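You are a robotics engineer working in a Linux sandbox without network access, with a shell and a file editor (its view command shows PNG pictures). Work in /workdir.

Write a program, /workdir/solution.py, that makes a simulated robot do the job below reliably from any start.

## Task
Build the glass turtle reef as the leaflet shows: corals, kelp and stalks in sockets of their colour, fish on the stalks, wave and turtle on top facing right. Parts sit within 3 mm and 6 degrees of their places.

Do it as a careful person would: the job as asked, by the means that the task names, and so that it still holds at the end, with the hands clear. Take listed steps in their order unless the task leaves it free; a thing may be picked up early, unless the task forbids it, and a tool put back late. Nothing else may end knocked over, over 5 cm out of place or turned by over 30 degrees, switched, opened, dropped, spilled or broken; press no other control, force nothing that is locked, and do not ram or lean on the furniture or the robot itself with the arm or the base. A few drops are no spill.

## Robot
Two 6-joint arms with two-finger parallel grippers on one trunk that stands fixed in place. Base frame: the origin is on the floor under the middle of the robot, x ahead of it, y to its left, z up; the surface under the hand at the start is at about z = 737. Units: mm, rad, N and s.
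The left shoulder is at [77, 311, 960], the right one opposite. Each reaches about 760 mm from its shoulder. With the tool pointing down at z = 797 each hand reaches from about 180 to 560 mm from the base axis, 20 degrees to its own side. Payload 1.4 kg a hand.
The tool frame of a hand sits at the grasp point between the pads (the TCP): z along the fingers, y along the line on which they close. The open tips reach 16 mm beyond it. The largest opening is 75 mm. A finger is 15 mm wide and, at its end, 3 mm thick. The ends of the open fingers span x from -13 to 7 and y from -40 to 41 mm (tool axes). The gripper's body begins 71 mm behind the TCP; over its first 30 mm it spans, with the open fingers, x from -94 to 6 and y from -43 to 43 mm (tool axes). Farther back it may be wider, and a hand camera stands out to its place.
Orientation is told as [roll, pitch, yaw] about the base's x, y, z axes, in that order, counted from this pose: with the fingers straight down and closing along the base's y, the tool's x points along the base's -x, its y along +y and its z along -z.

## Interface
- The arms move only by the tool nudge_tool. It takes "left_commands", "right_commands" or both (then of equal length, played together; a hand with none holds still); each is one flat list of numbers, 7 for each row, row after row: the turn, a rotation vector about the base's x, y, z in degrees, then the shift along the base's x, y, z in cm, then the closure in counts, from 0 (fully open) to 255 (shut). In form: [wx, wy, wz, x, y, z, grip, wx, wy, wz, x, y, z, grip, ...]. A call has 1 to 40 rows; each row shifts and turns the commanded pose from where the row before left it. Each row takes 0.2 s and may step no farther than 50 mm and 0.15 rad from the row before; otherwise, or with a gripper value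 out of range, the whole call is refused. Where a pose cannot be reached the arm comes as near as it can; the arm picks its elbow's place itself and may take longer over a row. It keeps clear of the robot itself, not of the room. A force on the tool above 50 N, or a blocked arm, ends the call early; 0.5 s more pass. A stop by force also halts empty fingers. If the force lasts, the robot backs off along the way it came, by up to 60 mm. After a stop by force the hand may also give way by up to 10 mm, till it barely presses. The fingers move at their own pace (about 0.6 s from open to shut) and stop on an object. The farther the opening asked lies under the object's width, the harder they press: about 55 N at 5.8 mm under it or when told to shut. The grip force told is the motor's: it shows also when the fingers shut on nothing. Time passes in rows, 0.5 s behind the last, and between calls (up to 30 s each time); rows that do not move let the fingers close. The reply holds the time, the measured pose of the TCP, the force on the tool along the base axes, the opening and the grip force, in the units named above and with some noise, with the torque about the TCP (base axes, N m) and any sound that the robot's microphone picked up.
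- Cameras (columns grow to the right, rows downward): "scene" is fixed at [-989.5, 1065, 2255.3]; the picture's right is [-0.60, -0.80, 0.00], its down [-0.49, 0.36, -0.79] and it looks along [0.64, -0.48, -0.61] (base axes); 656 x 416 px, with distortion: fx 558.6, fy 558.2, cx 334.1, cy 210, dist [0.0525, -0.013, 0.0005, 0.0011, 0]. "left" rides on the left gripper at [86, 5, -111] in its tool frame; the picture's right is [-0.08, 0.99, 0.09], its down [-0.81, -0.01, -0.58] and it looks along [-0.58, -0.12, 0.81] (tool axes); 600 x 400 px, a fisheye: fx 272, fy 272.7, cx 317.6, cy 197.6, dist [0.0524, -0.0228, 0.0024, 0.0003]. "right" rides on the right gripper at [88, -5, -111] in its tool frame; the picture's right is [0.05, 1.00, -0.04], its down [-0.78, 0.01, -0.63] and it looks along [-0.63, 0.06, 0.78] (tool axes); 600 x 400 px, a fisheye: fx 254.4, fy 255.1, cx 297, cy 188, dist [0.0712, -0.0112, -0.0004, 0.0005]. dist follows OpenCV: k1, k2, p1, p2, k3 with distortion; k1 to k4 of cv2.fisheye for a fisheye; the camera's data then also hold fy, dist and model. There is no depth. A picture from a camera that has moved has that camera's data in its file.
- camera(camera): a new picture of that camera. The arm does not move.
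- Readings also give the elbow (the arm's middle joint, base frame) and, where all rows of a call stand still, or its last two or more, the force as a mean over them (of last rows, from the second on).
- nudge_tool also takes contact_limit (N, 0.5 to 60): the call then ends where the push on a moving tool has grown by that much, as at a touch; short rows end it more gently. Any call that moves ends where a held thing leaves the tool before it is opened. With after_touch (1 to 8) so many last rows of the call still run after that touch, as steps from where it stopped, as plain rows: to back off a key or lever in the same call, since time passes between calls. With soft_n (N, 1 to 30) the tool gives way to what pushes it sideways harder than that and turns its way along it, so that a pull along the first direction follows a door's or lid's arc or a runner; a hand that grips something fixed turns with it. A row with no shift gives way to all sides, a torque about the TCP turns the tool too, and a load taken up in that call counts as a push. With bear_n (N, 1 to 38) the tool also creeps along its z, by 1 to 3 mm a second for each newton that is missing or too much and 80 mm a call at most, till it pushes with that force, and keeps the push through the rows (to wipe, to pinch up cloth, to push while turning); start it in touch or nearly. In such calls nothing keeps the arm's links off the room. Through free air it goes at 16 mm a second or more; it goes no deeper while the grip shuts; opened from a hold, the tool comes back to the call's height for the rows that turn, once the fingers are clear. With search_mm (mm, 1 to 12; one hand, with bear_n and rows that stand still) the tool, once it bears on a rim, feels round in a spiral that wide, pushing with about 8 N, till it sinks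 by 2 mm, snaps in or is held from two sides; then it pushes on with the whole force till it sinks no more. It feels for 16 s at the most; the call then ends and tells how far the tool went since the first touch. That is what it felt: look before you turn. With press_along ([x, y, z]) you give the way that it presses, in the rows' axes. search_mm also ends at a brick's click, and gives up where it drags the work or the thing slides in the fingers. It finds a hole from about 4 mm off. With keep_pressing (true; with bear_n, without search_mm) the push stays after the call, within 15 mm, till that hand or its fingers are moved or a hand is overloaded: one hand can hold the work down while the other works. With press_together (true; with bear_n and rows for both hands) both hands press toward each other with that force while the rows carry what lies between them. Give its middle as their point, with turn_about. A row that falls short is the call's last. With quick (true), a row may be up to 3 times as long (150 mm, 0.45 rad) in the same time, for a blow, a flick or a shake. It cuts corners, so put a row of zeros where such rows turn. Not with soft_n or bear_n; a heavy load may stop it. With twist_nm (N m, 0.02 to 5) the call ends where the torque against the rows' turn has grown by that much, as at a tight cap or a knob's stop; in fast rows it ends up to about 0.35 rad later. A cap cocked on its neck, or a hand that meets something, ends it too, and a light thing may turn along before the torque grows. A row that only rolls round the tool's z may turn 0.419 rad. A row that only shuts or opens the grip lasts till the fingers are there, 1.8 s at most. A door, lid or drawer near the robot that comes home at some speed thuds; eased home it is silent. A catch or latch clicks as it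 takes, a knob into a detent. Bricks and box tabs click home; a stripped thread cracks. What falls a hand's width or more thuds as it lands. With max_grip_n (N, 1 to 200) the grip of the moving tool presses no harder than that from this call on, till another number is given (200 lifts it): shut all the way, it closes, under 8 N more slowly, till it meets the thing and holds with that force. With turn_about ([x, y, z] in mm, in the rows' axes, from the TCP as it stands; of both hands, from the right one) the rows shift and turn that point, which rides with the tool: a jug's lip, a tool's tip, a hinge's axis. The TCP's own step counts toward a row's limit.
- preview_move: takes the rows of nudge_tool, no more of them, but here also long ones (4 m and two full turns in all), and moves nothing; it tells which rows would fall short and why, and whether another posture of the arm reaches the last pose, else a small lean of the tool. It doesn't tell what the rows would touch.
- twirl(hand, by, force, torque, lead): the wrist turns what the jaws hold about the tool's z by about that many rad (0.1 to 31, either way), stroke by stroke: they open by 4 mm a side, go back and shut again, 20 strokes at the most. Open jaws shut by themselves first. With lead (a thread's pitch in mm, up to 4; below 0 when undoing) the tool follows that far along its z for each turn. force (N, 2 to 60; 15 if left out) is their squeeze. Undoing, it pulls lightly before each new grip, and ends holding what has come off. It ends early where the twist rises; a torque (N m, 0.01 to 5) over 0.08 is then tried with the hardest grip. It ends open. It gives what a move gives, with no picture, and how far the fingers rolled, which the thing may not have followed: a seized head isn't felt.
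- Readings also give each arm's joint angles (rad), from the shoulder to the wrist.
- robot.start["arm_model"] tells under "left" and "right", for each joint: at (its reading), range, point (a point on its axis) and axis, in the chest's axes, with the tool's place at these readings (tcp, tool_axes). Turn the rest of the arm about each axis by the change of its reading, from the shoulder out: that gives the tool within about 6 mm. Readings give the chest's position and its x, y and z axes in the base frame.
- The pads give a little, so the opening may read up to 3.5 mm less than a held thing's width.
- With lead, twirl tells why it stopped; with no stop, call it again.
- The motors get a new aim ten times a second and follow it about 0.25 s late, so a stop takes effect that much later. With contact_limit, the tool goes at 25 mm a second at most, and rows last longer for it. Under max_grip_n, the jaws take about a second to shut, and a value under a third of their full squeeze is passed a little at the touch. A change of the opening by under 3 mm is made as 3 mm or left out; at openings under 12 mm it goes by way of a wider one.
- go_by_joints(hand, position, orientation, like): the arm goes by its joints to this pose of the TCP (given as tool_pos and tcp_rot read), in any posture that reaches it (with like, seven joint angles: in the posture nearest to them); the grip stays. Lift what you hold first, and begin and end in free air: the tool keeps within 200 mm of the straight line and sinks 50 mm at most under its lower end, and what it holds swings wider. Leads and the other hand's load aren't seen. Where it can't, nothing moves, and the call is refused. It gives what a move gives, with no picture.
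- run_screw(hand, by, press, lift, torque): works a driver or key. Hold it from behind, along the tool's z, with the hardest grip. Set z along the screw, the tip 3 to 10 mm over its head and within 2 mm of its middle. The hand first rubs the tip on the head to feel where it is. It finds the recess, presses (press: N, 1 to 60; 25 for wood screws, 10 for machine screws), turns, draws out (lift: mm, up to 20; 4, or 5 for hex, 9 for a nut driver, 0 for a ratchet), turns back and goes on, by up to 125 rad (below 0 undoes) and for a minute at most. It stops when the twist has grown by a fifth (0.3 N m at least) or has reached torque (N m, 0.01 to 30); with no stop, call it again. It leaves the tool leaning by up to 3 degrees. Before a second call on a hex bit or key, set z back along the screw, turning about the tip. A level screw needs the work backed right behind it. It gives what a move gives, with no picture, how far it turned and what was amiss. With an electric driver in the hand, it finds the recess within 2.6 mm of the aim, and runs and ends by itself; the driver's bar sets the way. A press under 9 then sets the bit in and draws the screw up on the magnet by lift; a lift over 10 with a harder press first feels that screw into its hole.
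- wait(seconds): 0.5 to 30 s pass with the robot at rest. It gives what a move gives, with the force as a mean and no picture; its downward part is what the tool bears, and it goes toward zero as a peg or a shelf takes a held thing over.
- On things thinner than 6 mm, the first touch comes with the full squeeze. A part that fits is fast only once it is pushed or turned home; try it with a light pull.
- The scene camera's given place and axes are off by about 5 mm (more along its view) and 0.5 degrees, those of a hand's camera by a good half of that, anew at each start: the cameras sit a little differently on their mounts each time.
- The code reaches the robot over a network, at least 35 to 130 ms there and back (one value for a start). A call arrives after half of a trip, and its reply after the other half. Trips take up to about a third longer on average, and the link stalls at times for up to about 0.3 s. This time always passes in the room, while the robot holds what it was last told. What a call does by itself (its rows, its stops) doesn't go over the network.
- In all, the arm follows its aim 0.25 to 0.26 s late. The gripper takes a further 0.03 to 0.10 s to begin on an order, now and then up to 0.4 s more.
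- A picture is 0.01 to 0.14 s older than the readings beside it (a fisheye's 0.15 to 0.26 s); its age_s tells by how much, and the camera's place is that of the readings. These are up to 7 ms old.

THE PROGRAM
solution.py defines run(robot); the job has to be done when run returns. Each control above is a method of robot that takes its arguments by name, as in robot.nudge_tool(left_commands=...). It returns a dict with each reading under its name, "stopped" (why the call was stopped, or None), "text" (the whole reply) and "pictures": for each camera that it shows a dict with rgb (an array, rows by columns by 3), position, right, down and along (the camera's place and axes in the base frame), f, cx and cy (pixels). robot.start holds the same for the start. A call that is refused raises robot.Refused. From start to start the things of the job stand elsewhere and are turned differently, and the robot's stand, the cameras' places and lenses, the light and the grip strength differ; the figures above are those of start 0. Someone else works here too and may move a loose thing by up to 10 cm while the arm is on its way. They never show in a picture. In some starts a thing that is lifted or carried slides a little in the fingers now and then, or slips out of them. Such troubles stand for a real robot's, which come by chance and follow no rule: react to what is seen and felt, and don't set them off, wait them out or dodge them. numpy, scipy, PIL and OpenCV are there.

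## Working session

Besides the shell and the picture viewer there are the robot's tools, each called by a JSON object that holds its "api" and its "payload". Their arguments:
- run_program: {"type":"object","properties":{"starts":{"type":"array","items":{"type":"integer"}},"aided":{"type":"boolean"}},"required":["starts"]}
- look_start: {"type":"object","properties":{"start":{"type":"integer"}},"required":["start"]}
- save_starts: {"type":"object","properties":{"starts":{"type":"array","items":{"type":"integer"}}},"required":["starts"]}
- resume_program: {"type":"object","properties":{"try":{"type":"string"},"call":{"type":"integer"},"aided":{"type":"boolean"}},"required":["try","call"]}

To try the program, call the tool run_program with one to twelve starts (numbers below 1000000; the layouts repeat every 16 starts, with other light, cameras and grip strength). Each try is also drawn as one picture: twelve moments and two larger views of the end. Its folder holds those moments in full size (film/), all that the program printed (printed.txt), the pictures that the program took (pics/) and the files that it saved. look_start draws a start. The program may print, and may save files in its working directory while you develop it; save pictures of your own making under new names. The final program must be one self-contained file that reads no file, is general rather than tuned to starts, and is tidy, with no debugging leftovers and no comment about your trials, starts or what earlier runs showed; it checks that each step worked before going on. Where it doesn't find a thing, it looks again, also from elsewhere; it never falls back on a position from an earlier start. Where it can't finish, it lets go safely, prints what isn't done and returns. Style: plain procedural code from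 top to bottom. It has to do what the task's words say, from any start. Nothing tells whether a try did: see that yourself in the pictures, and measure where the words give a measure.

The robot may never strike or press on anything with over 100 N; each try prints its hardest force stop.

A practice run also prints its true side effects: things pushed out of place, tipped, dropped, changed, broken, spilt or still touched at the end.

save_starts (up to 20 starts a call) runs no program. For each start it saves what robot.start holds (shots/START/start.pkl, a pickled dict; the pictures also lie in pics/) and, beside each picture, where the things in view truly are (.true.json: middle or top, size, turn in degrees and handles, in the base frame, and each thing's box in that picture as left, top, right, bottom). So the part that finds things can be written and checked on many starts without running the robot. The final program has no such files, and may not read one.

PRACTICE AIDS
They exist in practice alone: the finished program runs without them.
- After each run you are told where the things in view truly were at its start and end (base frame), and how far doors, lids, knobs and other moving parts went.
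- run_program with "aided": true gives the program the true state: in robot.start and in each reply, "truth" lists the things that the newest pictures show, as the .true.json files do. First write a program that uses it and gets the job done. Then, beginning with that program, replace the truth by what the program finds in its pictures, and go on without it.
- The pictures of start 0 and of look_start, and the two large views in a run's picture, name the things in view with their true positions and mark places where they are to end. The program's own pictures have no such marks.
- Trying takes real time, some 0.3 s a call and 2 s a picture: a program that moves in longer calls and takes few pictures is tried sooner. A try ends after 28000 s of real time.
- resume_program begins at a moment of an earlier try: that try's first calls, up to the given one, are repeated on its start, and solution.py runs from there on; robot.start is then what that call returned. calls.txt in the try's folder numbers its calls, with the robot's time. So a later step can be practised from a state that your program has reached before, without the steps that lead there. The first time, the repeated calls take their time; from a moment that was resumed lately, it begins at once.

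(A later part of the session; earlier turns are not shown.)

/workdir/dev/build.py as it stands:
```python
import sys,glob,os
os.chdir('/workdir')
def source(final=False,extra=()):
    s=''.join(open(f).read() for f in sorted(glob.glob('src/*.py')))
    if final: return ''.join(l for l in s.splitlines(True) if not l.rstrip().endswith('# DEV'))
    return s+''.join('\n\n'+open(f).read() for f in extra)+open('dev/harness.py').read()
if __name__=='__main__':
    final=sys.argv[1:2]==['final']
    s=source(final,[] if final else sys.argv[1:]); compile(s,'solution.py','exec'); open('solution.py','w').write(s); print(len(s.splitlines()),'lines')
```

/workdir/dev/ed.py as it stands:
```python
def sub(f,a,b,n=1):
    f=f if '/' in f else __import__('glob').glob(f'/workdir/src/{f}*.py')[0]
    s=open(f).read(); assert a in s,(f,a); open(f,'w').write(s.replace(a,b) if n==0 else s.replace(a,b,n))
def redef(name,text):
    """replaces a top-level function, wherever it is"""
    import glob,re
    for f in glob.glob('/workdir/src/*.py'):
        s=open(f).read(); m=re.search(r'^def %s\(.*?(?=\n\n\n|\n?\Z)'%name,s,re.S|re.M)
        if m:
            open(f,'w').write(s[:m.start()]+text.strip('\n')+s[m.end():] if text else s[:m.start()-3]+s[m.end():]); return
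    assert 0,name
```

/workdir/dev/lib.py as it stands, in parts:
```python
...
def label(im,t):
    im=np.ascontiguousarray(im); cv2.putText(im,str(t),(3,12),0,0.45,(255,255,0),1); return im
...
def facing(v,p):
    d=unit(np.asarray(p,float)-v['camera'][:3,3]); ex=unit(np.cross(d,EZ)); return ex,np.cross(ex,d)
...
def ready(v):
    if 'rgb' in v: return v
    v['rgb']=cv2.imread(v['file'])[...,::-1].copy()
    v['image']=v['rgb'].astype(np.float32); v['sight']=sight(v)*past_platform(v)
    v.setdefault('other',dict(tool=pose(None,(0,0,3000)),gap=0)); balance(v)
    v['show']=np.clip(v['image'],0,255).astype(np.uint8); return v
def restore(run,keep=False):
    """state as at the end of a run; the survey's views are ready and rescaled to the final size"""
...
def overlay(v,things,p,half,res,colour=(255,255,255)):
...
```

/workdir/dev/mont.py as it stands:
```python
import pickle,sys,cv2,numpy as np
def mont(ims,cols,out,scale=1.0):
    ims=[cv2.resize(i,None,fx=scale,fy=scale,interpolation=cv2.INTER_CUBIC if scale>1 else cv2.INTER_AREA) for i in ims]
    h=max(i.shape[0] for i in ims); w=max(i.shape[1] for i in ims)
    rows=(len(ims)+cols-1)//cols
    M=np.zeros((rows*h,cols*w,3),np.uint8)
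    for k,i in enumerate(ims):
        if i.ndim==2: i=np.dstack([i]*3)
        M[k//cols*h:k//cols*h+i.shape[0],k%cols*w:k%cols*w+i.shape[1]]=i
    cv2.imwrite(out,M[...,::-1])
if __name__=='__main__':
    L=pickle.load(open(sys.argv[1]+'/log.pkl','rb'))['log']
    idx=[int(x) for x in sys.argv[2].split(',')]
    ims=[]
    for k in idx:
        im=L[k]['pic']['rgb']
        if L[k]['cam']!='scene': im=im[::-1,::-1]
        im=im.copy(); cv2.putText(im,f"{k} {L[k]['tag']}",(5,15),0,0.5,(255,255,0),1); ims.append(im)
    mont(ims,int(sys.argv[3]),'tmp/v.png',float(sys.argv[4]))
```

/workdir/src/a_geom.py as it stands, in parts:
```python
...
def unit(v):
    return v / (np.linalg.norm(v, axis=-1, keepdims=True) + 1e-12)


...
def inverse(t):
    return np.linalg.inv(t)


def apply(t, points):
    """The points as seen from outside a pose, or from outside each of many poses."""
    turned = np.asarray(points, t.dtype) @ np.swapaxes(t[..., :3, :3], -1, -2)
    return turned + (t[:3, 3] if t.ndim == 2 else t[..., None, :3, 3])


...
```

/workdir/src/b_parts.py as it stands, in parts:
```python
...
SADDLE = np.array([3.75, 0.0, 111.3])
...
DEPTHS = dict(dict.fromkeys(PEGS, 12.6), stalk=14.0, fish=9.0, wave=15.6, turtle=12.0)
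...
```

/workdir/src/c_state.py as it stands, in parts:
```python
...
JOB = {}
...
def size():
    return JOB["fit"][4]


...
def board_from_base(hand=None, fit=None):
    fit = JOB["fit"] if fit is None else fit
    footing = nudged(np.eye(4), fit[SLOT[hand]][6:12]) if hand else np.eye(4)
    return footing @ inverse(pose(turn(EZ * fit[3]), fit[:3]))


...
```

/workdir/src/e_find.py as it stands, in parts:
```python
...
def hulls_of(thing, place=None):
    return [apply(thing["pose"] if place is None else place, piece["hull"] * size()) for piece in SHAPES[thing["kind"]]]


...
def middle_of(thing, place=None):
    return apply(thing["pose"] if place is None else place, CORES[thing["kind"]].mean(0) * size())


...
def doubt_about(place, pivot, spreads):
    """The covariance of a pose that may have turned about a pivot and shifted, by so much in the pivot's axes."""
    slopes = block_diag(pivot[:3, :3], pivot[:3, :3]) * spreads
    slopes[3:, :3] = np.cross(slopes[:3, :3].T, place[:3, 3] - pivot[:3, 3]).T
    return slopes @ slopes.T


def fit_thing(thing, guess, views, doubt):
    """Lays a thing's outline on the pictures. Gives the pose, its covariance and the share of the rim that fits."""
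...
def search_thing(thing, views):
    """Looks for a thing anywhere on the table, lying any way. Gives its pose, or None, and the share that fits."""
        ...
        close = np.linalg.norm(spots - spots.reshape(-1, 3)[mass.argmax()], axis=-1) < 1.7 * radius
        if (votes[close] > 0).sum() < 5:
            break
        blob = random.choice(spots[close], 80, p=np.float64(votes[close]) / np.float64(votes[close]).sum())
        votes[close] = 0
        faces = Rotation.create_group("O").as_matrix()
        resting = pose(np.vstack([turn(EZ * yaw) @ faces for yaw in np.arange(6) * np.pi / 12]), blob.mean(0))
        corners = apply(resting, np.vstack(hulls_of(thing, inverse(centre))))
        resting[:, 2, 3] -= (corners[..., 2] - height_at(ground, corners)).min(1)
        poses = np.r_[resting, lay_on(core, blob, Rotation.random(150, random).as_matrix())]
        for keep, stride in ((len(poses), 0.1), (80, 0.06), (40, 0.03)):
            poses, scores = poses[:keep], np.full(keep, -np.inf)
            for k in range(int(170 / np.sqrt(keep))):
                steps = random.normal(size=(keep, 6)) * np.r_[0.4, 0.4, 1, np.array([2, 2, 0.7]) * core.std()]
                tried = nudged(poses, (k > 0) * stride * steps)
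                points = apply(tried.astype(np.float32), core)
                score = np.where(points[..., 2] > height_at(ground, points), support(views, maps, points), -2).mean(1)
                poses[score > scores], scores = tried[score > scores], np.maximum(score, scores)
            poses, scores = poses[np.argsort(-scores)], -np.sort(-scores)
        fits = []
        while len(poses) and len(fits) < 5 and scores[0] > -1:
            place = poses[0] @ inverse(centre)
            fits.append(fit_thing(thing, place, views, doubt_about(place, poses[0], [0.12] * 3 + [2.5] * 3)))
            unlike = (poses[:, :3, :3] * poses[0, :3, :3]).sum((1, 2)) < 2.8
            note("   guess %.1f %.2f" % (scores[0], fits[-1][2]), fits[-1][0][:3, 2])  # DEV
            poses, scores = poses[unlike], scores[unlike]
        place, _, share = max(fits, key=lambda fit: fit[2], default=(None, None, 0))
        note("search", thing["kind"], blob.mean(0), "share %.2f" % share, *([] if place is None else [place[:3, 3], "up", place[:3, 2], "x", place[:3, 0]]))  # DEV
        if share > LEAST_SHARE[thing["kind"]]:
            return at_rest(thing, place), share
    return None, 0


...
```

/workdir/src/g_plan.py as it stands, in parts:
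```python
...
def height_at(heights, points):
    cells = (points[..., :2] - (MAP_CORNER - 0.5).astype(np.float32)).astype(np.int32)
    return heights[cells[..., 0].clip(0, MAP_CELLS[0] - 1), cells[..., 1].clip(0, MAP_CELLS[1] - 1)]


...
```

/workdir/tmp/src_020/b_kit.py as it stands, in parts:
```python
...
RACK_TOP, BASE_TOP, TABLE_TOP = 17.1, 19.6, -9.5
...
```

{"api": "run_program", "payload": {"starts": [80,84,85,87,89,93,95,109]}}

```text
start 80: the program ran to its end; ended at 331 s after 168 calls; force stops 0; side effects: none; picture: runs/022_start80/film.png
truly, at the start (base frame, mm): brain coral middle [543.0, 255.0, 775.0], turned 19.0 degrees; anemone middle [455.0, 339.0, 777.0], turned 86.0 degrees; tube sponge middle [618.0, -72.0, 779.0], turned -102.0 degrees; fish stalk middle [575.0, -186.0, 785.0], turned -113.0 degrees; staghorn coral middle [510.0, -201.0, 780.0], turned 2.0 degrees; kelp frond middle [400.0, 275.0, 791.0], turned -88.0 degrees; tube sponge middle [477.0, 240.0, 779.0], turned -75.0 degrees; fish stalk middle [536.0, -64.0, 782.0], turned 141.0 degrees; staghorn coral middle [640.0, -171.0, 780.0], turned 16.0 degrees; kelp frond middle [412.0, 225.0, 791.0], turned -92.0 degrees; tube sponge middle [389.0, 324.0, 779.0], turned 180.0 degrees; fish stalk middle [478.0, -77.0, 782.0], turned -108.0 degrees; staghorn coral middle [564.0, -137.0, 780.0], turned -42.0 degrees; anemone middle [466.0, 290.0, 777.0], turned 79.0 degrees; brain coral middle [520.0, 354.0, 775.0], turned -88.0 degrees; little fish middle [322.0, 296.0, 771.0], turned -77.0 degrees
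truly, at the end (base frame, mm): brain coral middle [543.0, 255.0, 775.0], turned 19.0 degrees; anemone middle [455.0, 339.0, 777.0], turned 86.0 degrees; tube sponge middle [618.0, -72.0, 779.0], turned -102.0 degrees; fish stalk middle [575.0, -186.0, 785.0], turned -113.0 degrees; staghorn coral middle [510.0, -201.0, 780.0], turned 2.0 degrees; kelp frond middle [400.0, 275.0, 791.0], turned -88.0 degrees; tube sponge middle [477.0, 240.0, 779.0], turned -75.0 degrees; fish stalk middle [536.0, -64.0, 782.0], turned 141.0 degrees; staghorn coral middle [640.0, -171.0, 780.0], turned 16.0 degrees; kelp frond middle [412.0, 225.0, 791.0], turned -92.0 degrees; tube sponge middle [389.0, 324.0, 779.0], turned 180.0 degrees; fish stalk middle [478.0, -77.0, 782.0], turned -108.0 degrees; staghorn coral middle [564.0, -137.0, 780.0], turned -42.0 degrees; anemone middle [466.0, 290.0, 777.0], turned 79.0 degrees; brain coral middle [520.0, 354.0, 775.0], turned -88.0 degrees; little fish middle [322.0, 296.0, 771.0], turned -77.0 degrees

start 84: the program ran to its end; ended at 380 s after 176 calls; force stops 0; side effects: none; picture: runs/022_start84/film.png
truly, at the start (base frame, mm): brain coral middle [524.0, 370.0, 769.0], turned -140.0 degrees; anemone middle [508.0, 468.0, 772.0], turned -20.0 degrees; tube sponge middle [581.0, 48.0, 773.0], turned -25.0 degrees; fish stalk middle [533.0, -60.0, 780.0], turned -120.0 degrees; staghorn coral middle [452.0, 408.0, 774.0], turned -110.0 degrees; kelp frond middle [387.0, 397.0, 785.0], turned 93.0 degrees; tube sponge middle [460.0, 359.0, 773.0], turned -24.0 degrees; fish stalk middle [516.0, 38.0, 780.0], turned 149.0 degrees; staghorn coral middle [525.0, -12.0, 774.0], turned 150.0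 degrees; kelp frond middle [443.0, 456.0, 785.0], turned -103.0 degrees; tube sponge middle [469.0, -71.0, 773.0], turned -8.0 degrees; fish stalk middle [452.0, 48.0, 777.0], turned -100.0 degrees; staghorn coral middle [396.0, 348.0, 774.0], turned -110.0 degrees; anemone middle [379.0, 445.0, 772.0], turned -119.0 degrees; brain coral middle [597.0, -49.0, 769.0], turned -94.0 degrees; little fish middle [312.0, 421.0, 766.0], turned -80.0 degrees
truly, at the end (base frame, mm): brain coral middle [525.0, 370.0, 769.0], turned -140.0 degrees; anemone middle [508.0, 468.0, 772.0], turned -20.0 degrees; tube sponge middle [581.0, 48.0, 773.0], turned -25.0 degrees; fish stalk middle [533.0, -60.0, 780.0], turned -120.0 degrees; staghorn coral middle [452.0, 408.0, 774.0], turned -110.0 degrees; kelp frond middle [387.0, 397.0, 785.0], turned 93.0 degrees; tube sponge middle [460.0, 359.0, 773.0], turned -24.0 degrees; fish stalk middle [516.0, 38.0, 780.0], turned 149.0 degrees; staghorn coral middle [525.0, -12.0, 774.0], turned 150.0 degrees; kelp frond middle [443.0, 456.0, 785.0], turned -103.0 degrees; tube sponge middle [469.0, -71.0, 773.0], turned -8.0 degrees; fish stalk middle [452.0, 48.0, 777.0], turned -100.0 degrees; staghorn coral middle [396.0, 348.0, 774.0], turned -110.0 degrees; anemone middle [379.0, 445.0, 772.0], turned -119.0 degrees; brain coral middle [597.0, -49.0, 769.0], turned -94.0 degrees; little fish middle [312.0, 421.0, 766.0], turned -80.0 degrees

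start 85: the program ran to its end; ended at 330 s after 159 calls; force stops 0; side effects: none; picture: runs/022_start85/film.png
truly, at the start (base frame, mm): brain coral middle [509.0, 112.0, 776.0], turned 125.0 degrees; anemone middle [550.0, 0.0, 778.0], turned 89.0 degrees; tube sponge middle [423.0, 30.0, 780.0], turned -114.0 degrees; fish stalk middle [391.0, -401.0, 786.0], turned -39.0 degrees; staghorn coral middle [477.0, -319.0, 781.0], turned -30.0 degrees; kelp frond middle [455.0, -415.0, 791.0], turned 94.0 degrees; tube sponge middle [327.0, -386.0, 780.0], turned 135.0 degrees; fish stalk middle [413.0, -304.0, 786.0], turned 59.0 degrees; staghorn coral middle [486.0, 15.0, 781.0], turned 67.0 degrees; kelp frond middle [497.0, 63.0, 791.0], turned 123.0 degrees; tube sponge middle [402.0, -353.0, 780.0], turned -119.0 degrees; fish stalk middle [349.0, -289.0, 786.0], turned 131.0 degrees; staghorn coral middle [445.0, 126.0, 781.0], turned -173.0 degrees; anemone middle [572.0, 97.0, 778.0], turned -41.0 degrees; brain coral middle [434.0, 78.0, 776.0], turned 129.0 degrees; little fish middle [374.0, 130.0, 773.0], turned -103.0 degrees
truly, at the end (base frame, mm): brain coral middle [509.0, 112.0, 776.0], turned 125.0 degrees; anemone middle [550.0, 0.0, 778.0], turned 89.0 degrees; tube sponge middle [423.0, 30.0, 780.0], turned -114.0 degrees; fish stalk middle [391.0, -401.0, 786.0], turned -39.0 degrees; staghorn coral middle [477.0, -319.0, 781.0], turned -30.0 degrees; kelp frond middle [455.0, -415.0, 791.0], turned 94.0 degrees; tube sponge middle [327.0, -386.0, 780.0], turned 135.0 degrees; fish stalk middle [413.0, -304.0, 786.0], turned 59.0 degrees; staghorn coral middle [486.0, 15.0, 781.0], turned 67.0 degrees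; kelp frond middle [497.0, 63.0, 791.0], turned 123.0 degrees; tube sponge middle [402.0, -353.0, 780.0], turned -119.0 degrees; fish stalk middle [349.0, -289.0, 786.0], turned 131.0 degrees; staghorn coral middle [445.0, 126.0, 781.0], turned -173.0 degrees; anemone middle [572.0, 97.0, 778.0], turned -41.0 degrees; brain coral middle [434.0, 78.0, 776.0], turned 129.0 degrees; little fish middle [374.0, 130.0, 773.0], turned -103.0 degrees

start 87: the program ran to its end; ended at 390 s after 213 calls; force stops 0; side effects: none; picture: runs/022_start87/film.png
truly, at the start (base frame, mm): brain coral middle [439.0, -411.0, 774.0], turned 47.0 degrees; anemone middle [308.0, -387.0, 776.0], turned -118.0 degrees; tube sponge middle [518.0, 16.0, 778.0], turned -25.0 degrees; fish stalk middle [373.0, -399.0, 785.0], turned 175.0 degrees; staghorn coral middle [387.0, 40.0, 779.0], turned -65.0 degrees; kelp frond middle [471.0, 127.0, 790.0], turned 51.0 degrees; tube sponge middle [452.0, 27.0, 778.0], turned -33.0 degrees; fish stalk middle [392.0, -300.0, 785.0], turned -159.0 degrees; staghorn coral middle [405.0, 139.0, 779.0], turned -108.0 degrees; kelp frond middle [382.0, -350.0, 790.0], turned 82.0 degrees; tube sponge middle [396.0, 90.0, 778.0], turned -140.0 degrees; fish stalk middle [308.0, -271.0, 782.0], turned -78.0 degrees; staghorn coral middle [461.0, 78.0, 779.0], turned 105.0 degrees; anemone middle [536.0, 115.0, 776.0], turned 70.0 degrees; brain coral middle [457.0, -313.0, 774.0], turned -133.0 degrees; little fish middle [332.0, 140.0, 771.0], turned -100.0 degrees
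truly, at the end (base frame, mm): brain coral middle [439.0, -411.0, 774.0], turned 47.0 degrees; anemone middle [308.0, -387.0, 776.0], turned -118.0 degrees; tube sponge middle [518.0, 16.0, 778.0], turned -25.0 degrees; fish stalk middle [373.0, -399.0, 785.0], turned 175.0 degrees; staghorn coral middle [387.0, 40.0, 779.0], turned -65.0 degrees; kelp frond middle [471.0, 127.0, 790.0], turned 51.0 degrees; tube sponge middle [452.0, 27.0, 778.0], turned -33.0 degrees; fish stalk middle [392.0, -300.0, 785.0], turned -159.0 degrees; staghorn coral middle [405.0, 139.0, 779.0], turned -108.0 degrees; kelp frond middle [382.0, -350.0, 790.0], turned 82.0 degrees; tube sponge middle [396.0, 90.0, 778.0], turned -140.0 degrees; fish stalk middle [308.0, -271.0, 782.0], turned -78.0 degrees; staghorn coral middle [461.0, 78.0, 779.0], turned 105.0 degrees; anemone middle [536.0, 115.0, 776.0], turned 70.0 degrees; brain coral middle [457.0, -313.0, 774.0], turned -133.0 degrees; little fish middle [332.0, 140.0, 771.0], turned -100.0 degrees

start 89: the program ran to its end; ended at 298 s after 144 calls; force stops 0; side effects: none; picture: runs/022_start89/film.png
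truly, at the start (base frame, mm): brain coral middle [484.0, -139.0, 785.0], turned -105.0 degrees; anemone middle [347.0, 333.0, 787.0], turned 107.0 degrees; tube sponge middle [346.0, 382.0, 789.0], turned 5.0 degrees; fish stalk middle [418.0, -140.0, 795.0], turned -40.0 degrees; staghorn coral middle [412.0, 383.0, 790.0], turned 50.0 degrees; kelp frond middle [353.0, -141.0, 800.0], turned 25.0 degrees; tube sponge middle [478.0, 285.0, 789.0], turned 163.0 degrees; fish stalk middle [417.0, -41.0, 795.0], turned 124.0 degrees; staghorn coral middle [348.0, 284.0, 790.0], turned -108.0 degrees; kelp frond middle [418.0, -91.0, 800.0], turned 165.0 degrees; tube sponge middle [413.0, 284.0, 789.0], turned -159.0 degrees; fish stalk middle [352.0, -42.0, 795.0], turned -131.0 degrees; staghorn coral middle [482.0, -41.0, 790.0], turned 112.0 degrees; anemone middle [412.0, 334.0, 787.0], turned -106.0 degrees; brain coral middle [477.0, 384.0, 785.0], turned 122.0 degrees; little fish middle [277.0, 369.0, 782.0], turned -89.0 degrees
truly, at the end (base frame, mm): brain coral middle [484.0, -139.0, 785.0], turned -105.0 degrees; anemone middle [347.0, 333.0, 787.0], turned 107.0 degrees; tube sponge middle [346.0, 382.0, 789.0], turned 5.0 degrees; fish stalk middle [418.0, -140.0, 795.0], turned -40.0 degrees; staghorn coral middle [412.0, 383.0, 790.0], turned 50.0 degrees; kelp frond middle [353.0, -141.0, 800.0], turned 25.0 degrees; tube sponge middle [478.0, 285.0, 789.0], turned 163.0 degrees; fish stalk middle [417.0, -41.0, 795.0], turned 124.0 degrees; staghorn coral middle [348.0, 284.0, 790.0], turned -108.0 degrees; kelp frond middle [418.0, -91.0, 800.0], turned 165.0 degrees; tube sponge middle [413.0, 284.0, 789.0], turned -159.0 degrees;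 fish stalk middle [352.0, -42.0, 795.0], turned -131.0 degrees; staghorn coral middle [482.0, -41.0, 790.0], turned 112.0 degrees; anemone middle [412.0, 334.0, 787.0], turned -106.0 degrees; brain coral middle [477.0, 384.0, 785.0], turned 122.0 degrees; little fish middle [277.0, 369.0, 782.0], turned -89.0 degrees

start 93: the program ran to its end; ended at 485 s after 271 calls; force stops 0; side effects: none; picture: runs/022_start93/film.png
truly, at the start (base frame, mm): brain coral middle [365.0, -241.0, 786.0], turned 16.0 degrees; anemone middle [461.0, 211.0, 788.0], turned -102.0 degrees; tube sponge middle [326.0, 199.0, 790.0], turned -4.0 degrees; fish stalk middle [432.0, -235.0, 796.0], turned 166.0 degrees; staghorn coral middle [452.0, 314.0, 791.0], turned 12.0 degrees; kelp frond middle [394.0, 205.0, 802.0], turned -112.0 degrees; tube sponge middle [317.0, 302.0, 790.0], turned -28.0 degrees; fish stalk middle [423.0, -132.0, 796.0], turned 137.0 degrees; staghorn coral middle [384.0, 308.0, 791.0], turned -119.0 degrees; kelp frond middle [491.0, -127.0, 802.0], turned 5.0 degrees; tube sponge middle [428.0, -184.0, 790.0], turned -70.0 degrees; fish stalk middle [332.0, -132.0, 794.0], turned 82.0 degrees; staghorn coral middle [500.0, -229.0, 791.0], turned 108.0 degrees; anemone middle [389.0, 256.0, 788.0], turned 138.0 degrees; brain coral middle [321.0, 251.0, 786.0], turned -156.0 degrees; little fish middle [246.0, 283.0, 782.0], turned -85.0 degrees
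truly, at the end (base frame, mm): brain coral middle [365.0, -241.0, 786.0], turned 16.0 degrees; anemone middle [461.0, 211.0, 788.0], turned -102.0 degrees; tube sponge middle [326.0, 199.0, 790.0], turned -4.0 degrees; fish stalk middle [432.0, -235.0, 796.0], turned 166.0 degrees; staghorn coral middle [452.0, 314.0, 791.0], turned 12.0 degrees; kelp frond middle [394.0, 205.0, 802.0], turned -112.0 degrees; tube sponge middle [317.0, 302.0, 790.0], turned -28.0 degrees; fish stalk middle [423.0, -132.0, 796.0], turned 137.0 degrees; staghorn coral middle [384.0, 308.0, 791.0], turned -119.0 degrees; kelp frond middle [491.0, -127.0, 802.0], turned 5.0 degrees; tube sponge middle [428.0, -184.0, 790.0], turned -70.0 degrees; fish stalk middle [332.0, -132.0, 794.0], turned 82.0 degrees; staghorn coral middle [500.0, -229.0, 791.0], turned 108.0 degrees; anemone middle [389.0, 256.0, 788.0], turned 138.0 degrees; brain coral middle [321.0, 251.0, 786.0], turned -156.0 degrees; little fish middle [246.0, 283.0, 782.0], turned -85.0 degrees

start 95: the program ran to its end; ended at 369 s after 151 calls; force stops 0; side effects: none; picture: runs/022_start95/film.png
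truly, at the start (base frame, mm): brain coral middle [436.0, 367.0, 773.0], turned -38.0 degrees; anemone middle [500.0, 423.0, 775.0], turned -21.0 degrees; tube sponge middle [439.0, 316.0, 777.0], turned 29.0 degrees; fish stalk middle [537.0, -120.0, 783.0], turned -167.0 degrees; staghorn coral middle [598.0, -13.0, 778.0], turned 177.0 degrees; kelp frond middle [470.0, -125.0, 788.0], turned 146.0 degrees; tube sponge middle [432.0, 419.0, 777.0], turned 116.0 degrees; fish stalk middle [530.0, -18.0, 783.0], turned -69.0 degrees; staghorn coral middle [503.0, 372.0, 778.0], turned -112.0 degrees; kelp frond middle [534.0, -69.0, 788.0], turned -107.0 degrees; tube sponge middle [567.0, 428.0, 777.0], turned 109.0 degrees; fish stalk middle [463.0, -22.0, 783.0], turned -75.0 degrees; staghorn coral middle [605.0, -115.0, 778.0], turned -99.0 degrees; anemone middle [574.0, 325.0, 775.0], turned 148.0 degrees; brain coral middle [507.0, 320.0, 773.0], turned 24.0 degrees; little fish middle [360.0, 401.0, 769.0], turned -86.0 degrees
truly, at the end (base frame, mm): brain coral middle [436.0, 367.0, 773.0], turned -38.0 degrees; anemone middle [500.0, 423.0, 775.0], turned -21.0 degrees; tube sponge middle [439.0, 316.0, 777.0], turned 29.0 degrees; fish stalk middle [537.0, -120.0, 783.0], turned -167.0 degrees; staghorn coral middle [598.0, -13.0, 778.0], turned 177.0 degrees; kelp frond middle [470.0, -125.0, 788.0], turned 146.0 degrees; tube sponge middle [432.0, 419.0, 777.0], turned 116.0 degrees; fish stalk middle [530.0, -18.0, 783.0], turned -69.0 degrees; staghorn coral middle [503.0, 372.0, 778.0], turned -112.0 degrees; kelp frond middle [534.0, -69.0, 788.0], turned -107.0 degrees; tube sponge middle [567.0, 428.0, 777.0], turned 109.0 degrees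; fish stalk middle [463.0, -22.0, 783.0], turned -75.0 degrees; staghorn coral middle [605.0, -115.0, 778.0], turned -99.0 degrees; anemone middle [575.0, 325.0, 775.0], turned 148.0 degrees; brain coral middle [507.0, 320.0, 773.0], turned 24.0 degrees; little fish middle [360.0, 401.0, 769.0], turned -86.0 degrees

start 109: the program ran to its end; ended at 151 s after 55 calls; force stops 0; side effects: none; picture: runs/022_start109/film.png
truly, at the start (base frame, mm): brain coral middle [365.0, -241.0, 786.0], turned 16.0 degrees; anemone middle [461.0, 211.0, 788.0], turned -102.0 degrees; tube sponge middle [326.0, 199.0, 790.0], turned -4.0 degrees; fish stalk middle [432.0, -235.0, 796.0], turned 166.0 degrees; staghorn coral middle [452.0, 314.0, 791.0], turned 12.0 degrees; kelp frond middle [394.0, 205.0, 802.0], turned -112.0 degrees; tube sponge middle [317.0, 302.0, 790.0], turned -28.0 degrees; fish stalk middle [423.0, -132.0, 796.0], turned 137.0 degrees; staghorn coral middle [384.0, 308.0, 791.0], turned -119.0 degrees; kelp frond middle [491.0, -127.0, 802.0], turned 5.0 degrees; tube sponge middle [428.0, -184.0, 790.0], turned -70.0 degrees; fish stalk middle [332.0, -132.0, 794.0], turned 82.0 degrees; staghorn coral middle [500.0, -229.0, 791.0], turned 108.0 degrees; anemone middle [389.0, 256.0, 788.0], turned 138.0 degrees; brain coral middle [321.0, 251.0, 786.0], turned -156.0 degrees; little fish middle [246.0, 283.0, 782.0], turned -85.0 degrees
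truly, at the end (base frame, mm): brain coral middle [365.0, -241.0, 786.0], turned 16.0 degrees; anemone middle [461.0, 211.0, 788.0], turned -102.0 degrees; tube sponge middle [326.0, 199.0, 790.0], turned -4.0 degrees; fish stalk middle [432.0, -235.0, 796.0], turned 166.0 degrees; staghorn coral middle [452.0, 314.0, 791.0], turned 12.0 degrees; kelp frond middle [394.0, 205.0, 802.0], turned -112.0 degrees; tube sponge middle [317.0, 302.0, 790.0], turned -28.0 degrees; staghorn coral middle [384.0, 308.0, 791.0], turned -119.0 degrees; kelp frond middle [491.0, -127.0, 802.0], turned 5.0 degrees; tube sponge middle [428.0, -184.0, 790.0], turned -70.0 degrees; staghorn coral middle [500.0, -229.0, 791.0], turned 108.0 degrees; anemone middle [389.0, 256.0, 788.0], turned 138.0 degrees; brain coral middle [321.0, 251.0, 786.0], turned -156.0 degrees; little fish middle [246.0, 283.0, 782.0], turned -85.0 degrees; little fish middle [252.0, 210.0, 782.0], turned -84.0 degrees; breaking wave middle [193.0, 65.0, 775.0], turned 3.0 degrees
```

```bash
cd /workdir; dev/st runs/022_*; for s in 93 109 87; do echo == $s; dev/ev runs/022_start$s | cut -c1-190 | tail -48; done
```

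```text
022_start109 18wave@0:SSSr(I)x22=FAIL  real 234 s cpu 89 s
022_start80 18wave@0:(S)x5THTH1 .  real 383 s cpu 48 s
022_start84 18wave@0:(S)x4TXHHHTH1 .  real 471 s cpu 58 s
022_start85 18wave@0:SSTHTrHT(r)x4H1 .  real 413 s cpu 59 s
022_start87 18wave@0:SSSTHrrH8rH1 .  real 497 s cpu 61 s
022_start89 18wave@0:SSTHTrrH1 19turt@107:TrH1  real 373 s cpu 48 s
022_start93 18wave@0:S(SI)x19s(IS)x5=FAIL  real 492 s cpu 117 s
022_start95 18wave@0:SrSrTHccT(r)x11H(r)x16H1 .  real 500 s cpu 122 s
== 93
[123] search wave [-214.9 50.3 26.39] share 0.30 [-224.89 107.67 -5.83] up [0.22 -0.83 0.51] x [0.04 -0.51 -0.86]
[123] PLAN 18 wave inf [-220.03 110.86 -1.58] None
[132] CONFIRM wave 3 share 0.65 [0.38 1.38 0.18 -0.62 0.47 1.14]
[132] search wave [-212.2 40.25 25.85] share 0.34 [-190.41 -27.92 4.32] up [-0.23 0.93 0.28] x [-0.05 0.28 -0.96]
[132] PLAN 18 wave inf [-220.65 111.33 -0.44] None
[141] CONFIRM wave 3 share 0.73 [1.02 -1.05 -0.56 1.07 0.53 0.83]
[141] search wave [-212.2 42.55 25.3] share 0.52 [-169.53 26.23 149.28] up [-0.99 0.09 -0.06] x [0.09 0.36 -0.93]
[141] PLAN 18 wave inf [-219.58 111.87 0.4] None
[150] CONFIRM wave 3 share 0.70 [-0.77 -0.65 0.92 -1.05 -0.23 -0.65]
[150] search wave [-210.8 40.95 22.64] share 0.69 [-220.69 111.46 -0.77] up [0. -0.98 0.22] x [0.99 0.04 0.15]
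[150] PLAN 18 wave inf [-220.63 111.64 -0.25] None
[159] CONFIRM wave 3 share 0.65 [0.13 -0.18 0.06 -0.06 0.19 0.2]
[159] search wave [-219.25 64.8 23.94] share 0.35 [-218.63 125.32 -18.03] up [0.23 -0.87 0.43] x [0.07 -0.42 -0.9]
[159] PLAN 18 wave inf [-220.69 111.83 -0.05] None
[169] CONFIRM wave 3 share 0.68 [-0.93 0.72 -0.32 -0.16 -0.28 -1.74]
[169] search wave [-218.25 59.1 19.23] share 0.40 [-223.1 109.83 -6.81] up [0.02 -0.91 0.42] x [0.19 -0.41 -0.89]
[169] PLAN 18 wave inf [-220.86 111.55 -1.8] None
[181] CONFIRM wave 3 share 0.66 [-0.44 0.24 0.24 0.35 -0.23 0.14]
[181] search wave [-217. 58.05 24.23] share 0.35 [-219.17 114.25 -22.11] up [0.02 -0.86 0.51] x [0.89 -0.22 -0.41]
[181] PLAN 18 wave inf [-220.5 111.32 -1.65] None
[190] CONFIRM wave 3 share 0.74 [0.01 -0.5 -0.33 -0.11 -0.03 -0.78]
[190] search wave [-217.05 55.6 20.72] share 0.37 [-241.37 118.28 -9.78] up [0.2 -0.92 0.34] x [-0.22 -0.38 -0.9]
[190] PLAN 18 wave inf [-220.61 111.29 -2.43] None
[199] CONFIRM wave 3 share 0.73 [0.93 1.02 -0.57 0.9 0.5 1.47]
[199] search wave [-217.75 54.05 23.58] share 0.53 [-209.09 29.36 210.17] up [0.06 0.12 -0.99] x [0.97 -0.26 0.02]
[199] PLAN 18 wave inf [-219.71 111.79 -0.97] None
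[208] CONFIRM wave 3 share 0.72 [-1.23 -1.1 1.19 -1.27 -0.64 -1.65]
[208] search wave [-221.8 60. 20.92] share 0.69 [-243.33 52.4 95.97] up [0.11 -0.26 0.96] x [0.69 0.71 0.12]
[208] PLAN 18 wave inf [-220.97 111.15 -2.62] None
[218] CONFIRM wave 3 share 0.66 [-0.3 0.06 0.29 -0.79 -0.33 -0.52]
[218] search wave [-218.05 57.35 26.09] share 0.25 [-226.21 105.46 -11.86] up [0.16 -0.83 0.53] x [-0.38 -0.55 -0.75]
[218] PLAN 18 wave inf [-221.76 110.82 -3.14] None
[229] CONFIRM wave 3 share 0.64 [0.99 0.11 -0.65 1.45 0.26 1.38]
[229] search wave [-213.45 44.3 27.75] share 0.59 [-168.76 58.4 201.47] up [-0.39 0.04 -0.92] x [0.01 -1. -0.05]
[229] PLAN 18 wave inf [-220.31 111.08 -1.76] None
[238] CONFIRM wave 3 share 0.70 [0.18 1.49 -0.09 -0.36 0.33 0.62]
[238] search wave [-210.9 43.45 32.33] share 0.40 [-225.89 33.44 202.89] up [-0.02 -0.06 -1.] x [-1. 0.09 0.01]
[238] PLAN 18 wave inf [-220.67 111.41 -1.15] None
[247] CONFIRM wave 3 share 0.73 [-0.53 -1.62 0.07 -0.34 -0.14 -1.42]
[247] search wave [-220.65 52.5 24.9] share 0.47 [-216.29 52.74 209.33] up [0. -0.03 -1.] x [-1. -0.03 -0.]
[247] PLAN 18 wave inf [-221.01 111.27 -2.57] None
[256] CONFIRM wave 3 share 0.69 [0.44 0.63 -0.51 1.12 0.37 1.11]
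[256] search wave [-213.85 48.65 30.14] share 0.41 [-213.69 116.48 15.56] up [-0.06 -0.99 0.15] x [0.75 -0.14 -0.64]
[256] PLAN 18 wave inf [-219.88 111.64 -1.46] None
[267] CONFIRM wave 3 share 0.74 [0.2 -0.53 0.05 -0.45 -0.18 -0.06]
[267] search wave [-215.2 51.65 17.22] share 0.41 [-163.28 27.43 120.98] up [-0.99 0.12 0.05] x [0.12 0.98 0.17]
[267] STEP 18 False
[271] real 492 s cpu 117 s
== 109
== runs/022_start109
[33] search wave [-215.9 46.55 23.88] share 0.52 [-278.41 100.67 13.41] up [0.76 -0.63 0.13] x [0.23 0.08 -0.97]
[33] search stalk [-91.51 -159.39 38.46] share 0.92 [-90.42 -160.72 0.36] up [-0.01 0. 1.] x [0.96 0.28 0.01]
[33] PLAN 18 wave 1.8 [-278.41 100.67 13.41] ['left', 19.261, None, '']
[43] CONFIRM wave 3 share 0.45 [0.88 0.58 -8.3 -3.97 1.51 -0.6]
[43] search wave [-220.25 41.75 24.6] share 0.35 [-211.4 83.93 -32.55] up [-0.07 -0.66 0.75] x [0.65 -0.6 -0.47]
[43] PLAN 18 wave 7.3 [-282.37 102.17 12.81] ['left', 19.261, None, '']
[51] CONFIRM wave 1 share 0.40 [-0.5 -1.2 -12.72 1.12 -2.79 0.54]
[51] FAILED wave left
[51] PLAN 18 wave inf [-281.26 99.38 13.35] None
[51] PLAN 18 wave inf [-281.26 99.38 13.35] None
[51] PLAN 18 wave inf [-281.26 99.38 13.35] None
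[51] PLAN 18 wave inf [-281.26 99.38 13.35] None
[51] PLAN 18 wave inf [-281.26 99.38 13.35] None
[51] PLAN 18 wave inf [-281.26 99.38 13.35] None
[51] PLAN 18 wave inf [-281.26 99.38 13.35] None
[51] PLAN 18 wave inf [-281.26 99.38 13.35] None
[51] PLAN 18 wave inf [-281.26 99.38 13.35] None
[51] PLAN 18 wave inf [-281.26 99.38 13.35] None
[51] PLAN 18 wave inf [-281.26 99.38 13.35] None
[51] PLAN 18 wave inf [-281.26 99.38 13.35] None
[51] PLAN 18 wave inf [-281.26 99.38 13.35] None
[51] PLAN 18 wave inf [-281.26 99.38 13.35] None
[51] PLAN 18 wave inf [-281.26 99.38 13.35] None
[51] PLAN 18 wave inf [-281.26 99.38 13.35] None
[51] PLAN 18 wave inf [-281.26 99.38 13.35] None
[51] PLAN 18 wave inf [-281.26 99.38 13.35] None
[51] PLAN 18 wave inf [-281.26 99.38 13.35] None
[51] PLAN 18 wave inf [-281.26 99.38 13.35] None
[51] PLAN 18 wave inf [-281.26 99.38 13.35] None
[51] PLAN 18 wave inf [-281.26 99.38 13.35] None
[51] STEP 18 False
[55] real 234 s cpu 89 s
== 87
== runs/022_start87
[35] search wave [-186.25 87.45 68.19] share 0.66 [-179.44 87.96 0.32] up [0. -0. 1.] x [-1. 0.08 0.]
[35] search stalk [-87.54 -150.99 42.62] share 0.91 [-86.35 -152.98 0.69] up [-0.01 0.02 1.] x [0.35 0.94 -0.02]
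[35] PLAN 18 wave 1.0 [-179.44 87.96 0.32] ['right', 18.7, None, '']
[40] PREVIEW left hand would fall short: row 26, 27 (row 26: the arm would meet the robot's body; short by 4.0 mm and 0.017 rad; another posture of th
[46] CONFIRM wave 3 share 0.57 [-0.34 0.21 -1.01 -0.7 -0.58 -0.08]
[46] search wave [-185.3 87.45 50.84] share 0.56 [-180.19 87.3 0.39] up [0.01 0.01 1.] x [-1. 0.1 0.01]
[46] PLAN 18 wave 1.0 [-180.15 87.38 0.24] ['right', 18.7, None, '']
[51] CONFIRM wave 1 share 0.62 [-0.15 -0.2 0.71 -0.26 -0.25 1.06]
[54] TAKE wave right gap 19.0 of 18.7 lean 15 [3.75 -0. 110.]
[56] PLAN 18 wave 0.0 [-180.89 87. 30.05] [None, None, True, ([5.01, -0. , 24.63])]
[67] HELD wave 3 share 0.36 sd 0.4 [-1.09 -4.59 -6.58 9.27 -0.92 -0.51]
[67] FAILED wave right
[67] PLAN 18 wave 2.0 [4.88 -3.15 53.65] [None, None, True, ([5.01, -0. , 24.63])]
[81] HELD wave 3 share 0.46 sd 0.4 [-0.08 -1.33 -1.78 2.89 -0. -0.81]
[88] TAP wave 0 [-0.3 -0.12 0.52] [0.66 0.48 -0.64] [1.5, 0.8, 8.1]
[93] TAP wave 1 [-0.51 -0.12 1.02] [-0.28 0.01 -0.77] [0.5, -0.1, 6.1]
[100] TAP wave 2 [0.6 1.1 1.56] [0.32 0.89 -1.04] [1.8, 0.0, 9.4]
[106] TAP wave 3 [0.04 -1.06 1.22] [0.71 -0.77 -1.14] [2.0, 0.1, 8.9]
[110] TAP wave 4 [-0.95 0.46 1.61] [-0.29 0.88 -0.66] [0.1, -0.4, 5.5]
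[122] TAP wave 5 [1.71 1.18 2.06] [0.12 -0.14 -0.79] [0.9, -0.1, 5.3]
[128] TAP wave 6 [-0.99 -1.3 1.68] [-1.44 -1.63 -0.62] [1.7, 0.0, 6.9]
[137] TAP wave 7 [-0.05 2.03 0.73] [-0.33 1.83 -0.37] [2.0, -0.4, 3.3]
[139] FAILED wave right
[139] PLAN 18 wave 3.9 [5.08 2.26 55.92] [None, None, True, ([5.01, 0. , 24.62])]
[151] HELD wave 3 share 0.51 sd 0.3 [-0.38 0.95 0.63 -2.09 0.52 -0.01]
[164] TAP wave 0 [0.66 0.24 1.27] [1.14 -0.07 -15.71] [0.6, 0.2, 3.3]
[169] CONFIRM wave 2 share 0.57 [0.05 -0.06 1.12 0.37 0.53 -0.39]
[169] STEP 18 True
[169] PLAN 19 turtle 1.5 [-146.28 -71. 7.03] ['left', 35.0, None, '']
[174] CONFIRM turtle 1 share 0.93 [-0.29 0.13 -0.04 0.08 -0.11 0.79]
[179] TAKE turtle left gap 35.0 of 35.0 lean 46 [-2. 0. 22.]
[181] PLAN 19 turtle 0.4 [-147.91 -69.24 37.22] [None, None, True, ([5.02, -3.77, 124.49])]
[188] HELD turtle 2 share 0.69 sd 0.2 [-1.11 -0.44 0.9 -0.63 -1.96 0.3]
[188] CONFIRM wave 2 share 0.62 [0.43 0.18 -0.21 0.16 0.2 0.44]
[204] TAP turtle 0 [-0.49 0.42 0.41] [1.19 -3.5 -12.32] [3.0, -2.0, 5.3]
[209] CONFIRM turtle 2 share 0.75 [-0.14 -0.1 -0.65 -0.07 0.11 -0.02]
[209] STEP 19 True
[213] real 497 s cpu 61 s
```

```bash
cd /workdir; dev/ev runs/022_start93 | cut -c1-190 | head -22; grep -h "look" runs/022_start93/notes.txt | sed -n 13,22p | cut -c1-100; S=400 python3 dev/show.py 022_start93 wave 85 33n6 2>&1 | tail -3; cat dev/show.py
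```

```text
== runs/022_start93
[34] search wave [-209.75 43.9 25.98] share 0.66 [-219.72 112.26 0.55] up [-0.01 -0.98 0.2] x [0.99 0.02 0.15]
[34] search stalk [-90.57 -158.38 43.8] share 0.87 [-90.12 -160.63 0.2] up [-0.01 0.01 1.] x [-0.34 -0.94 0.01]
[34] PLAN 18 wave inf [-219.72 112.26 0.55] None
[43] CONFIRM wave 3 share 0.67 [-1.05 1.02 0.29 -0.24 -0.72 -1.33]
[43] search wave [-219.65 61.2 22.49] share 0.33 [-222.9 109.22 -17.06] up [0.02 -0.85 0.52] x [0.67 -0.37 -0.64]
[43] PLAN 18 wave inf [-219.96 111.54 -0.79] None
[52] CONFIRM wave 3 share 0.73 [-0.28 -0.46 -0.2 -0.13 -0.26 -0.64]
[52] search wave [-217.9 63.15 23.06] share 0.42 [-225.14 110.54 -29.19] up [0.12 -0.7 0.71] x [0.55 -0.55 -0.63]
[52] PLAN 18 wave inf [-220.09 111.28 -1.43] None
[63] CONFIRM wave 3 share 0.68 [-0.38 0.51 0.1 0.02 -0.13 -0.19]
[63] search wave [-213.85 38.35 28.76] share 0.35 [-193.27 -33.12 -4.69] up [-0.21 0.91 0.37] x [-0.14 0.34 -0.93]
[63] PLAN 18 wave inf [-220.06 111.15 -1.62] None
[72] CONFIRM wave 3 share 0.75 [0.77 -0.35 -0.28 0.67 0.38 0.85]
[72] search wave [-213.3 54. 28.65] share 0.37 [-219.72 116.03 -18.64] up [0.2 -0.76 0.61] x [-0.16 -0.64 -0.75]
[72] PLAN 18 wave inf [-219.39 111.53 -0.76] None
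[81] CONFIRM wave 3 share 0.68 [-0.4 0.3 0.81 -0.72 -0.19 -0.47]
[81] search wave [-213.45 44.85 28.49] share 0.37 [-237.05 30.95 201.72] up [0.23 -0.11 -0.97] x [-0.28 -0.96 0.04]
[81] PLAN 18 wave inf [-220.11 111.34 -1.23] None
[90] CONFIRM wave 3 share 0.70 [-0.29 -0.12 -0.27 -0.34 -0.35 -0.9]
[90] search wave [-219.3 56.85 23.02] share 0.69 [-232.99 42.3 222.73] up [0.03 -0.16 -0.99] x [-0.92 0.39 -0.09]
[90] PLAN 18 wave inf [-220.45 110.99 -2.13] None
[43] look left 59/112  [ 0.06  0.02 -0.04 -0.58 -0.41  0.27] 
[46] look left 91/146  [0.06 0.   0.15 0.74 0.47 0.27] 
[49] look right 99/157  [ 0.2  -0.06  0.17 -1.39  0.16  0.38] 
[52] look left 125/198  [-0.08 -0.27  0.32  0.62  0.65  0.5 ] 
[56] look left 75/105  [-0.2  -0.14 -0.02 -1.16 -1.09  1.5 ] 
[59] look right 59/95  [-0.05 -0.09 -0.1   0.59 -0.71 -0.29] 
[63] look left 53/97  [ 0.09  0.01  0.12  0.27  0.08 -0.1 ] 
[66] look left 64/104  [-0.02  0.09  0.1   0.37  0.07 -0.  ] 
[69] look right 99/169  [ 0.01 -0.05  0.16 -0.57  0.3  -0.55] 
[72] look left 71/129  [-0.09 -0.28  0.12  1.37  0.33  0.53] 
    i=min(range(len(V)),key=lambda i:abs(V[i]['call']-int(c.rstrip('n')))); v=ready(V[i])
                                                      ~~~^^^^^^^^^^^^^^^
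ValueError: invalid literal for int() with base 10: '33n6'
# usage: show.py run kind half res call call ... (views with the outline of the nearest thing of that kind as believed after the call)
exec(open('dev/lib.py').read())
args=sys.argv[1:]; ims=[]; S=int(os.environ.get('S',250))
for a in ' '.join(args).split(' + '):
    run,kind,half,*calls=a.split(); half=float(half); R=restore('runs/'+run,True); V=R['views']
    for c in calls:
        i=min(range(len(V)),key=lambda i:abs(V[i]['call']-int(c.rstrip('n')))); v=ready(V[i])
        if ',' in kind: p=np.array(eval(kind),float); ts=[t for t in v['things'] if t['pose'] is not None and np.linalg.norm(middle_of(t)-p)<half]
        else:
            ts=[min([t for t in v['things'] if t['kind']==kind and t['pose'] is not None],key=lambda t:(not t['hand'])*1e3+min(np.linalg.norm(middle_of(t)-x[:3,3]) for x in (v['tool'],v['other']['tool'])))]; p=middle_of(ts[0])
        ims.append(label(overlay(v,[] if c[-1]=='n' else ts,p,half,S/2/half)[:S,:S],'%d%s %s'%(v['call'],v['hand'][0],(v['camera'][:3,3]-p).round().astype(int))))
mont(ims,min(len(ims),1300//S),'tmp/m.png')
```

View /workdir/tmp/m.png

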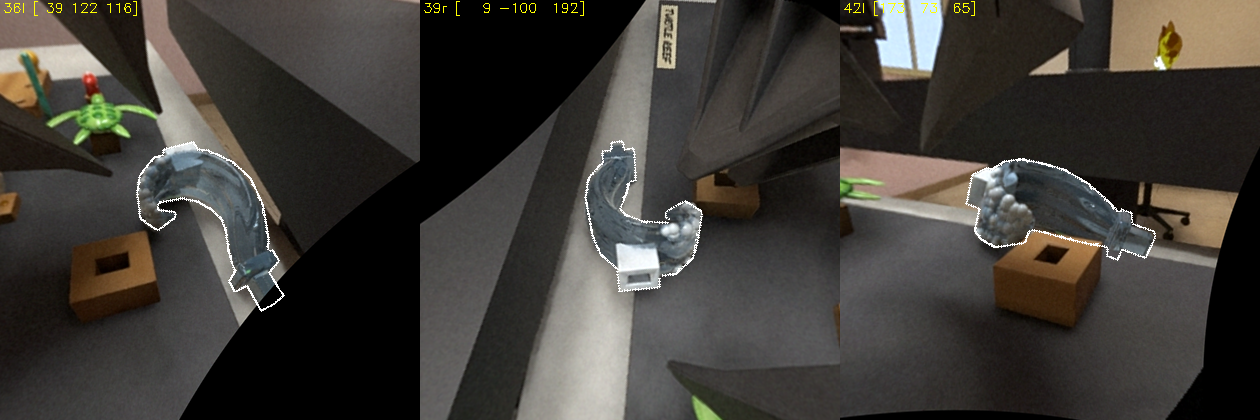

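```bash
cd /workdir; cat > dev/t_srch.py <<'EOF'
# search_thing on recorded view triples / surveys: t_srch.py run n
exec(open('dev/lib.py').read())
if os.environ.get('P'): exec(os.environ['P'])
run=sys.argv[1]; R=restore('runs/'+run,True); V=R['views']
w=[t for t in JOB['things'] if t['kind']=='wave'][0]
JOB['things']=[t for t in JOB['things'] if t['goal'] is None or t is w]
sets=[V[:12]]+[V[12+3*k:15+3*k] for k in range(int(sys.argv[2]))]
for S in sets:
    S=[ready(v) for v in S if v['located']]
    if not S: continue
    p,s=search_thing(w,S)
    print(run,S[-1]['call'],'%.2f'%s,*([] if p is None else [p[:3,3].round(),p[:3,2],p[:3,0]]),flush=True)
    if len(S)==3:
        for v in S: [v.pop(k) for k in ('rgb','image','show')]
EOF
cat > tmp/e1.py <<'EOF'
exec(open('dev/ed.py').read())
sub('e_','''        resting[:, 2, 3] -= (corners[..., 2] - height_at(ground, corners)).min(1)
''','''        resting[:, 2, 3] -= (corners[..., 2] - height_at(np.where(ground < 50, ground, TABLE_TOP), corners)).min(1)
''')
sub('e_','''            fits.append(fit_thing(thing, place, views, doubt_about(place, poses[0], [0.12] * 3 + [2.5] * 3)))
''','''            place, _, share = fit_thing(thing, place, views, doubt_about(place, poses[0], [0.12] * 3 + [2.5] * 3))
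            points = apply(place @ centre, core)
            fits.append((place, share * (points[:, 2] + DEPTHS[thing["kind"]] > height_at(ground, points)).mean()))
''')
sub('e_','(scores[0], fits[-1][2])','(scores[0], fits[-1][1])')
sub('e_','place, _, share = max(fits, key=lambda fit: fit[2], default=(None, None, 0))','place, share = max(fits, key=lambda fit: fit[1], default=(None, 0))')
EOF
python3 tmp/e1.py; export OMP_NUM_THREADS=1; (python3 dev/t_srch.py 022_start93 12 > tmp/a.txt 2>&1 &  python3 dev/t_srch.py 022_start109 1 > tmp/b.txt 2>&1;  python3 dev/t_srch.py 021_start77 8 >> tmp/b.txt 2>&1; wait); cat tmp/a.txt tmp/b.txt
```

```text
022_start93 40 0.46 [-220.  112.   -0.] [-0.01 -0.98  0.21] [0.99 0.02 0.14]
022_start93 49 0.00
022_start93 59 0.49 [-220.  112.   -0.] [-0.   -0.98  0.22] [0.99 0.03 0.14]
022_start93 69 0.00
022_start93 78 0.43 [-219.  112.   -0.] [-0.01 -0.98  0.21] [1.   0.01 0.09]
022_start93 87 0.39 [-222.  112.    1.] [ 0.21 -0.91  0.37] [-0.01 -0.38 -0.93]
022_start93 96 0.00
022_start93 109 0.00
022_start93 120 0.00
022_start93 129 0.00
022_start93 138 0.43 [-200.  -11.   33.] [-0.1   0.98 -0.15] [ 0.14 -0.13 -0.98]
022_start93 147 0.49 [-220.  112.    0.] [-0.01 -0.98  0.21] [0.99 0.02 0.14]
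022_start93 156 0.00
022_start109 40 0.50 [-216.  104.    5.] [-0.08 -0.99  0.14] [ 0.97 -0.05  0.24]
022_start109 51 0.45 [-244.  -32.   -0.] [0.4  0.88 0.25] [-0.27  0.37 -0.89]
021_start77 39 0.63 [-224.  115.   -4.] [ 0.18 -0.94  0.29] [0.98 0.18 0.  ]
021_start77 48 0.61 [-224.  116.   -3.] [ 0.18 -0.94  0.29] [ 0.98  0.18 -0.04]
021_start77 58 0.55 [-225.  115.   -4.] [ 0.18 -0.94  0.29] [ 0.98  0.19 -0.01]
021_start77 67 0.56 [-224.  115.   -3.] [ 0.18 -0.94  0.29] [ 0.98  0.19 -0.01]
021_start77 76 0.58 [-224.  116.   -4.] [ 0.18 -0.94  0.29] [ 0.98  0.18 -0.01]
021_start77 85 0.56 [-224.  116.   -4.] [ 0.17 -0.94  0.3 ] [ 0.98  0.18 -0.02]
021_start77 95 0.60 [-224.  116.   -3.] [ 0.18 -0.94  0.28] [ 0.98  0.19 -0.01]
021_start77 104 0.66 [-224.  116.   -3.] [ 0.18 -0.94  0.28] [0.98 0.19 0.  ]
021_start77 113 0.60 [-224.  115.   -4.] [ 0.17 -0.94  0.29] [0.98 0.19 0.01]
```

```bash
cd /workdir; cat > tmp/t.py <<'EOF'
exec(open('dev/lib.py').read())
R=restore('runs/022_start93',True); V=R['views']
w=[t for t in JOB['things'] if t['kind']=='wave'][0]
B=board_from_base(); H=apply(inverse(B),np.vstack(hulls_of(w))); print('wave in base',H.min(0),H.max(0),'saddle',apply(inverse(B)@w['pose'],SADDLE*size()),JOB['fit'][:5])
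ims=[]
for v in V[12:18]:
    ready(v); p=middle_of(w); half=130; res=420/2/half
    v['show']=np.clip(255*(v['image']/255)**0.6,0,255).astype(np.uint8)
    im=overlay(v,[w],p,half,res); ex,ey=facing(v,p); c=v['camera'][:3,3]; d=unit(p-c); h,ww=im.shape[:2]
    for (x,z,col) in ((162,853,(255,0,0)),(162,790,(0,255,0)),(150,850,(255,255,0))):
        P=apply(B,np.array([(x,y,z) for y in range(-200,300,8)],float))-c; P=P[P@d>10]; P=P*(((p-c)@d)/(P@d))[:,None]+c-p
        for q in P[abs(P).max(1)<500]: cv2.circle(im,(int((ww/2+q@ex*res)*4),int((h/2-q@ey*res)*4)),5,col,-1,shift=2)
    ims.append(label(im[:420,:420],'%d %s'%(v['call'],apply(inverse(B),c).round())))
mont(ims,3,'tmp/m.png')
EOF
OMP_NUM_THREADS=1 python3 tmp/t.py
```

```text
wave in base [148.14  18.19 747.12] [217.96 133.81 803.13] saddle [180.12  21.43 783.55] [396.58  40.84 759.24   0.09   1.02]
```

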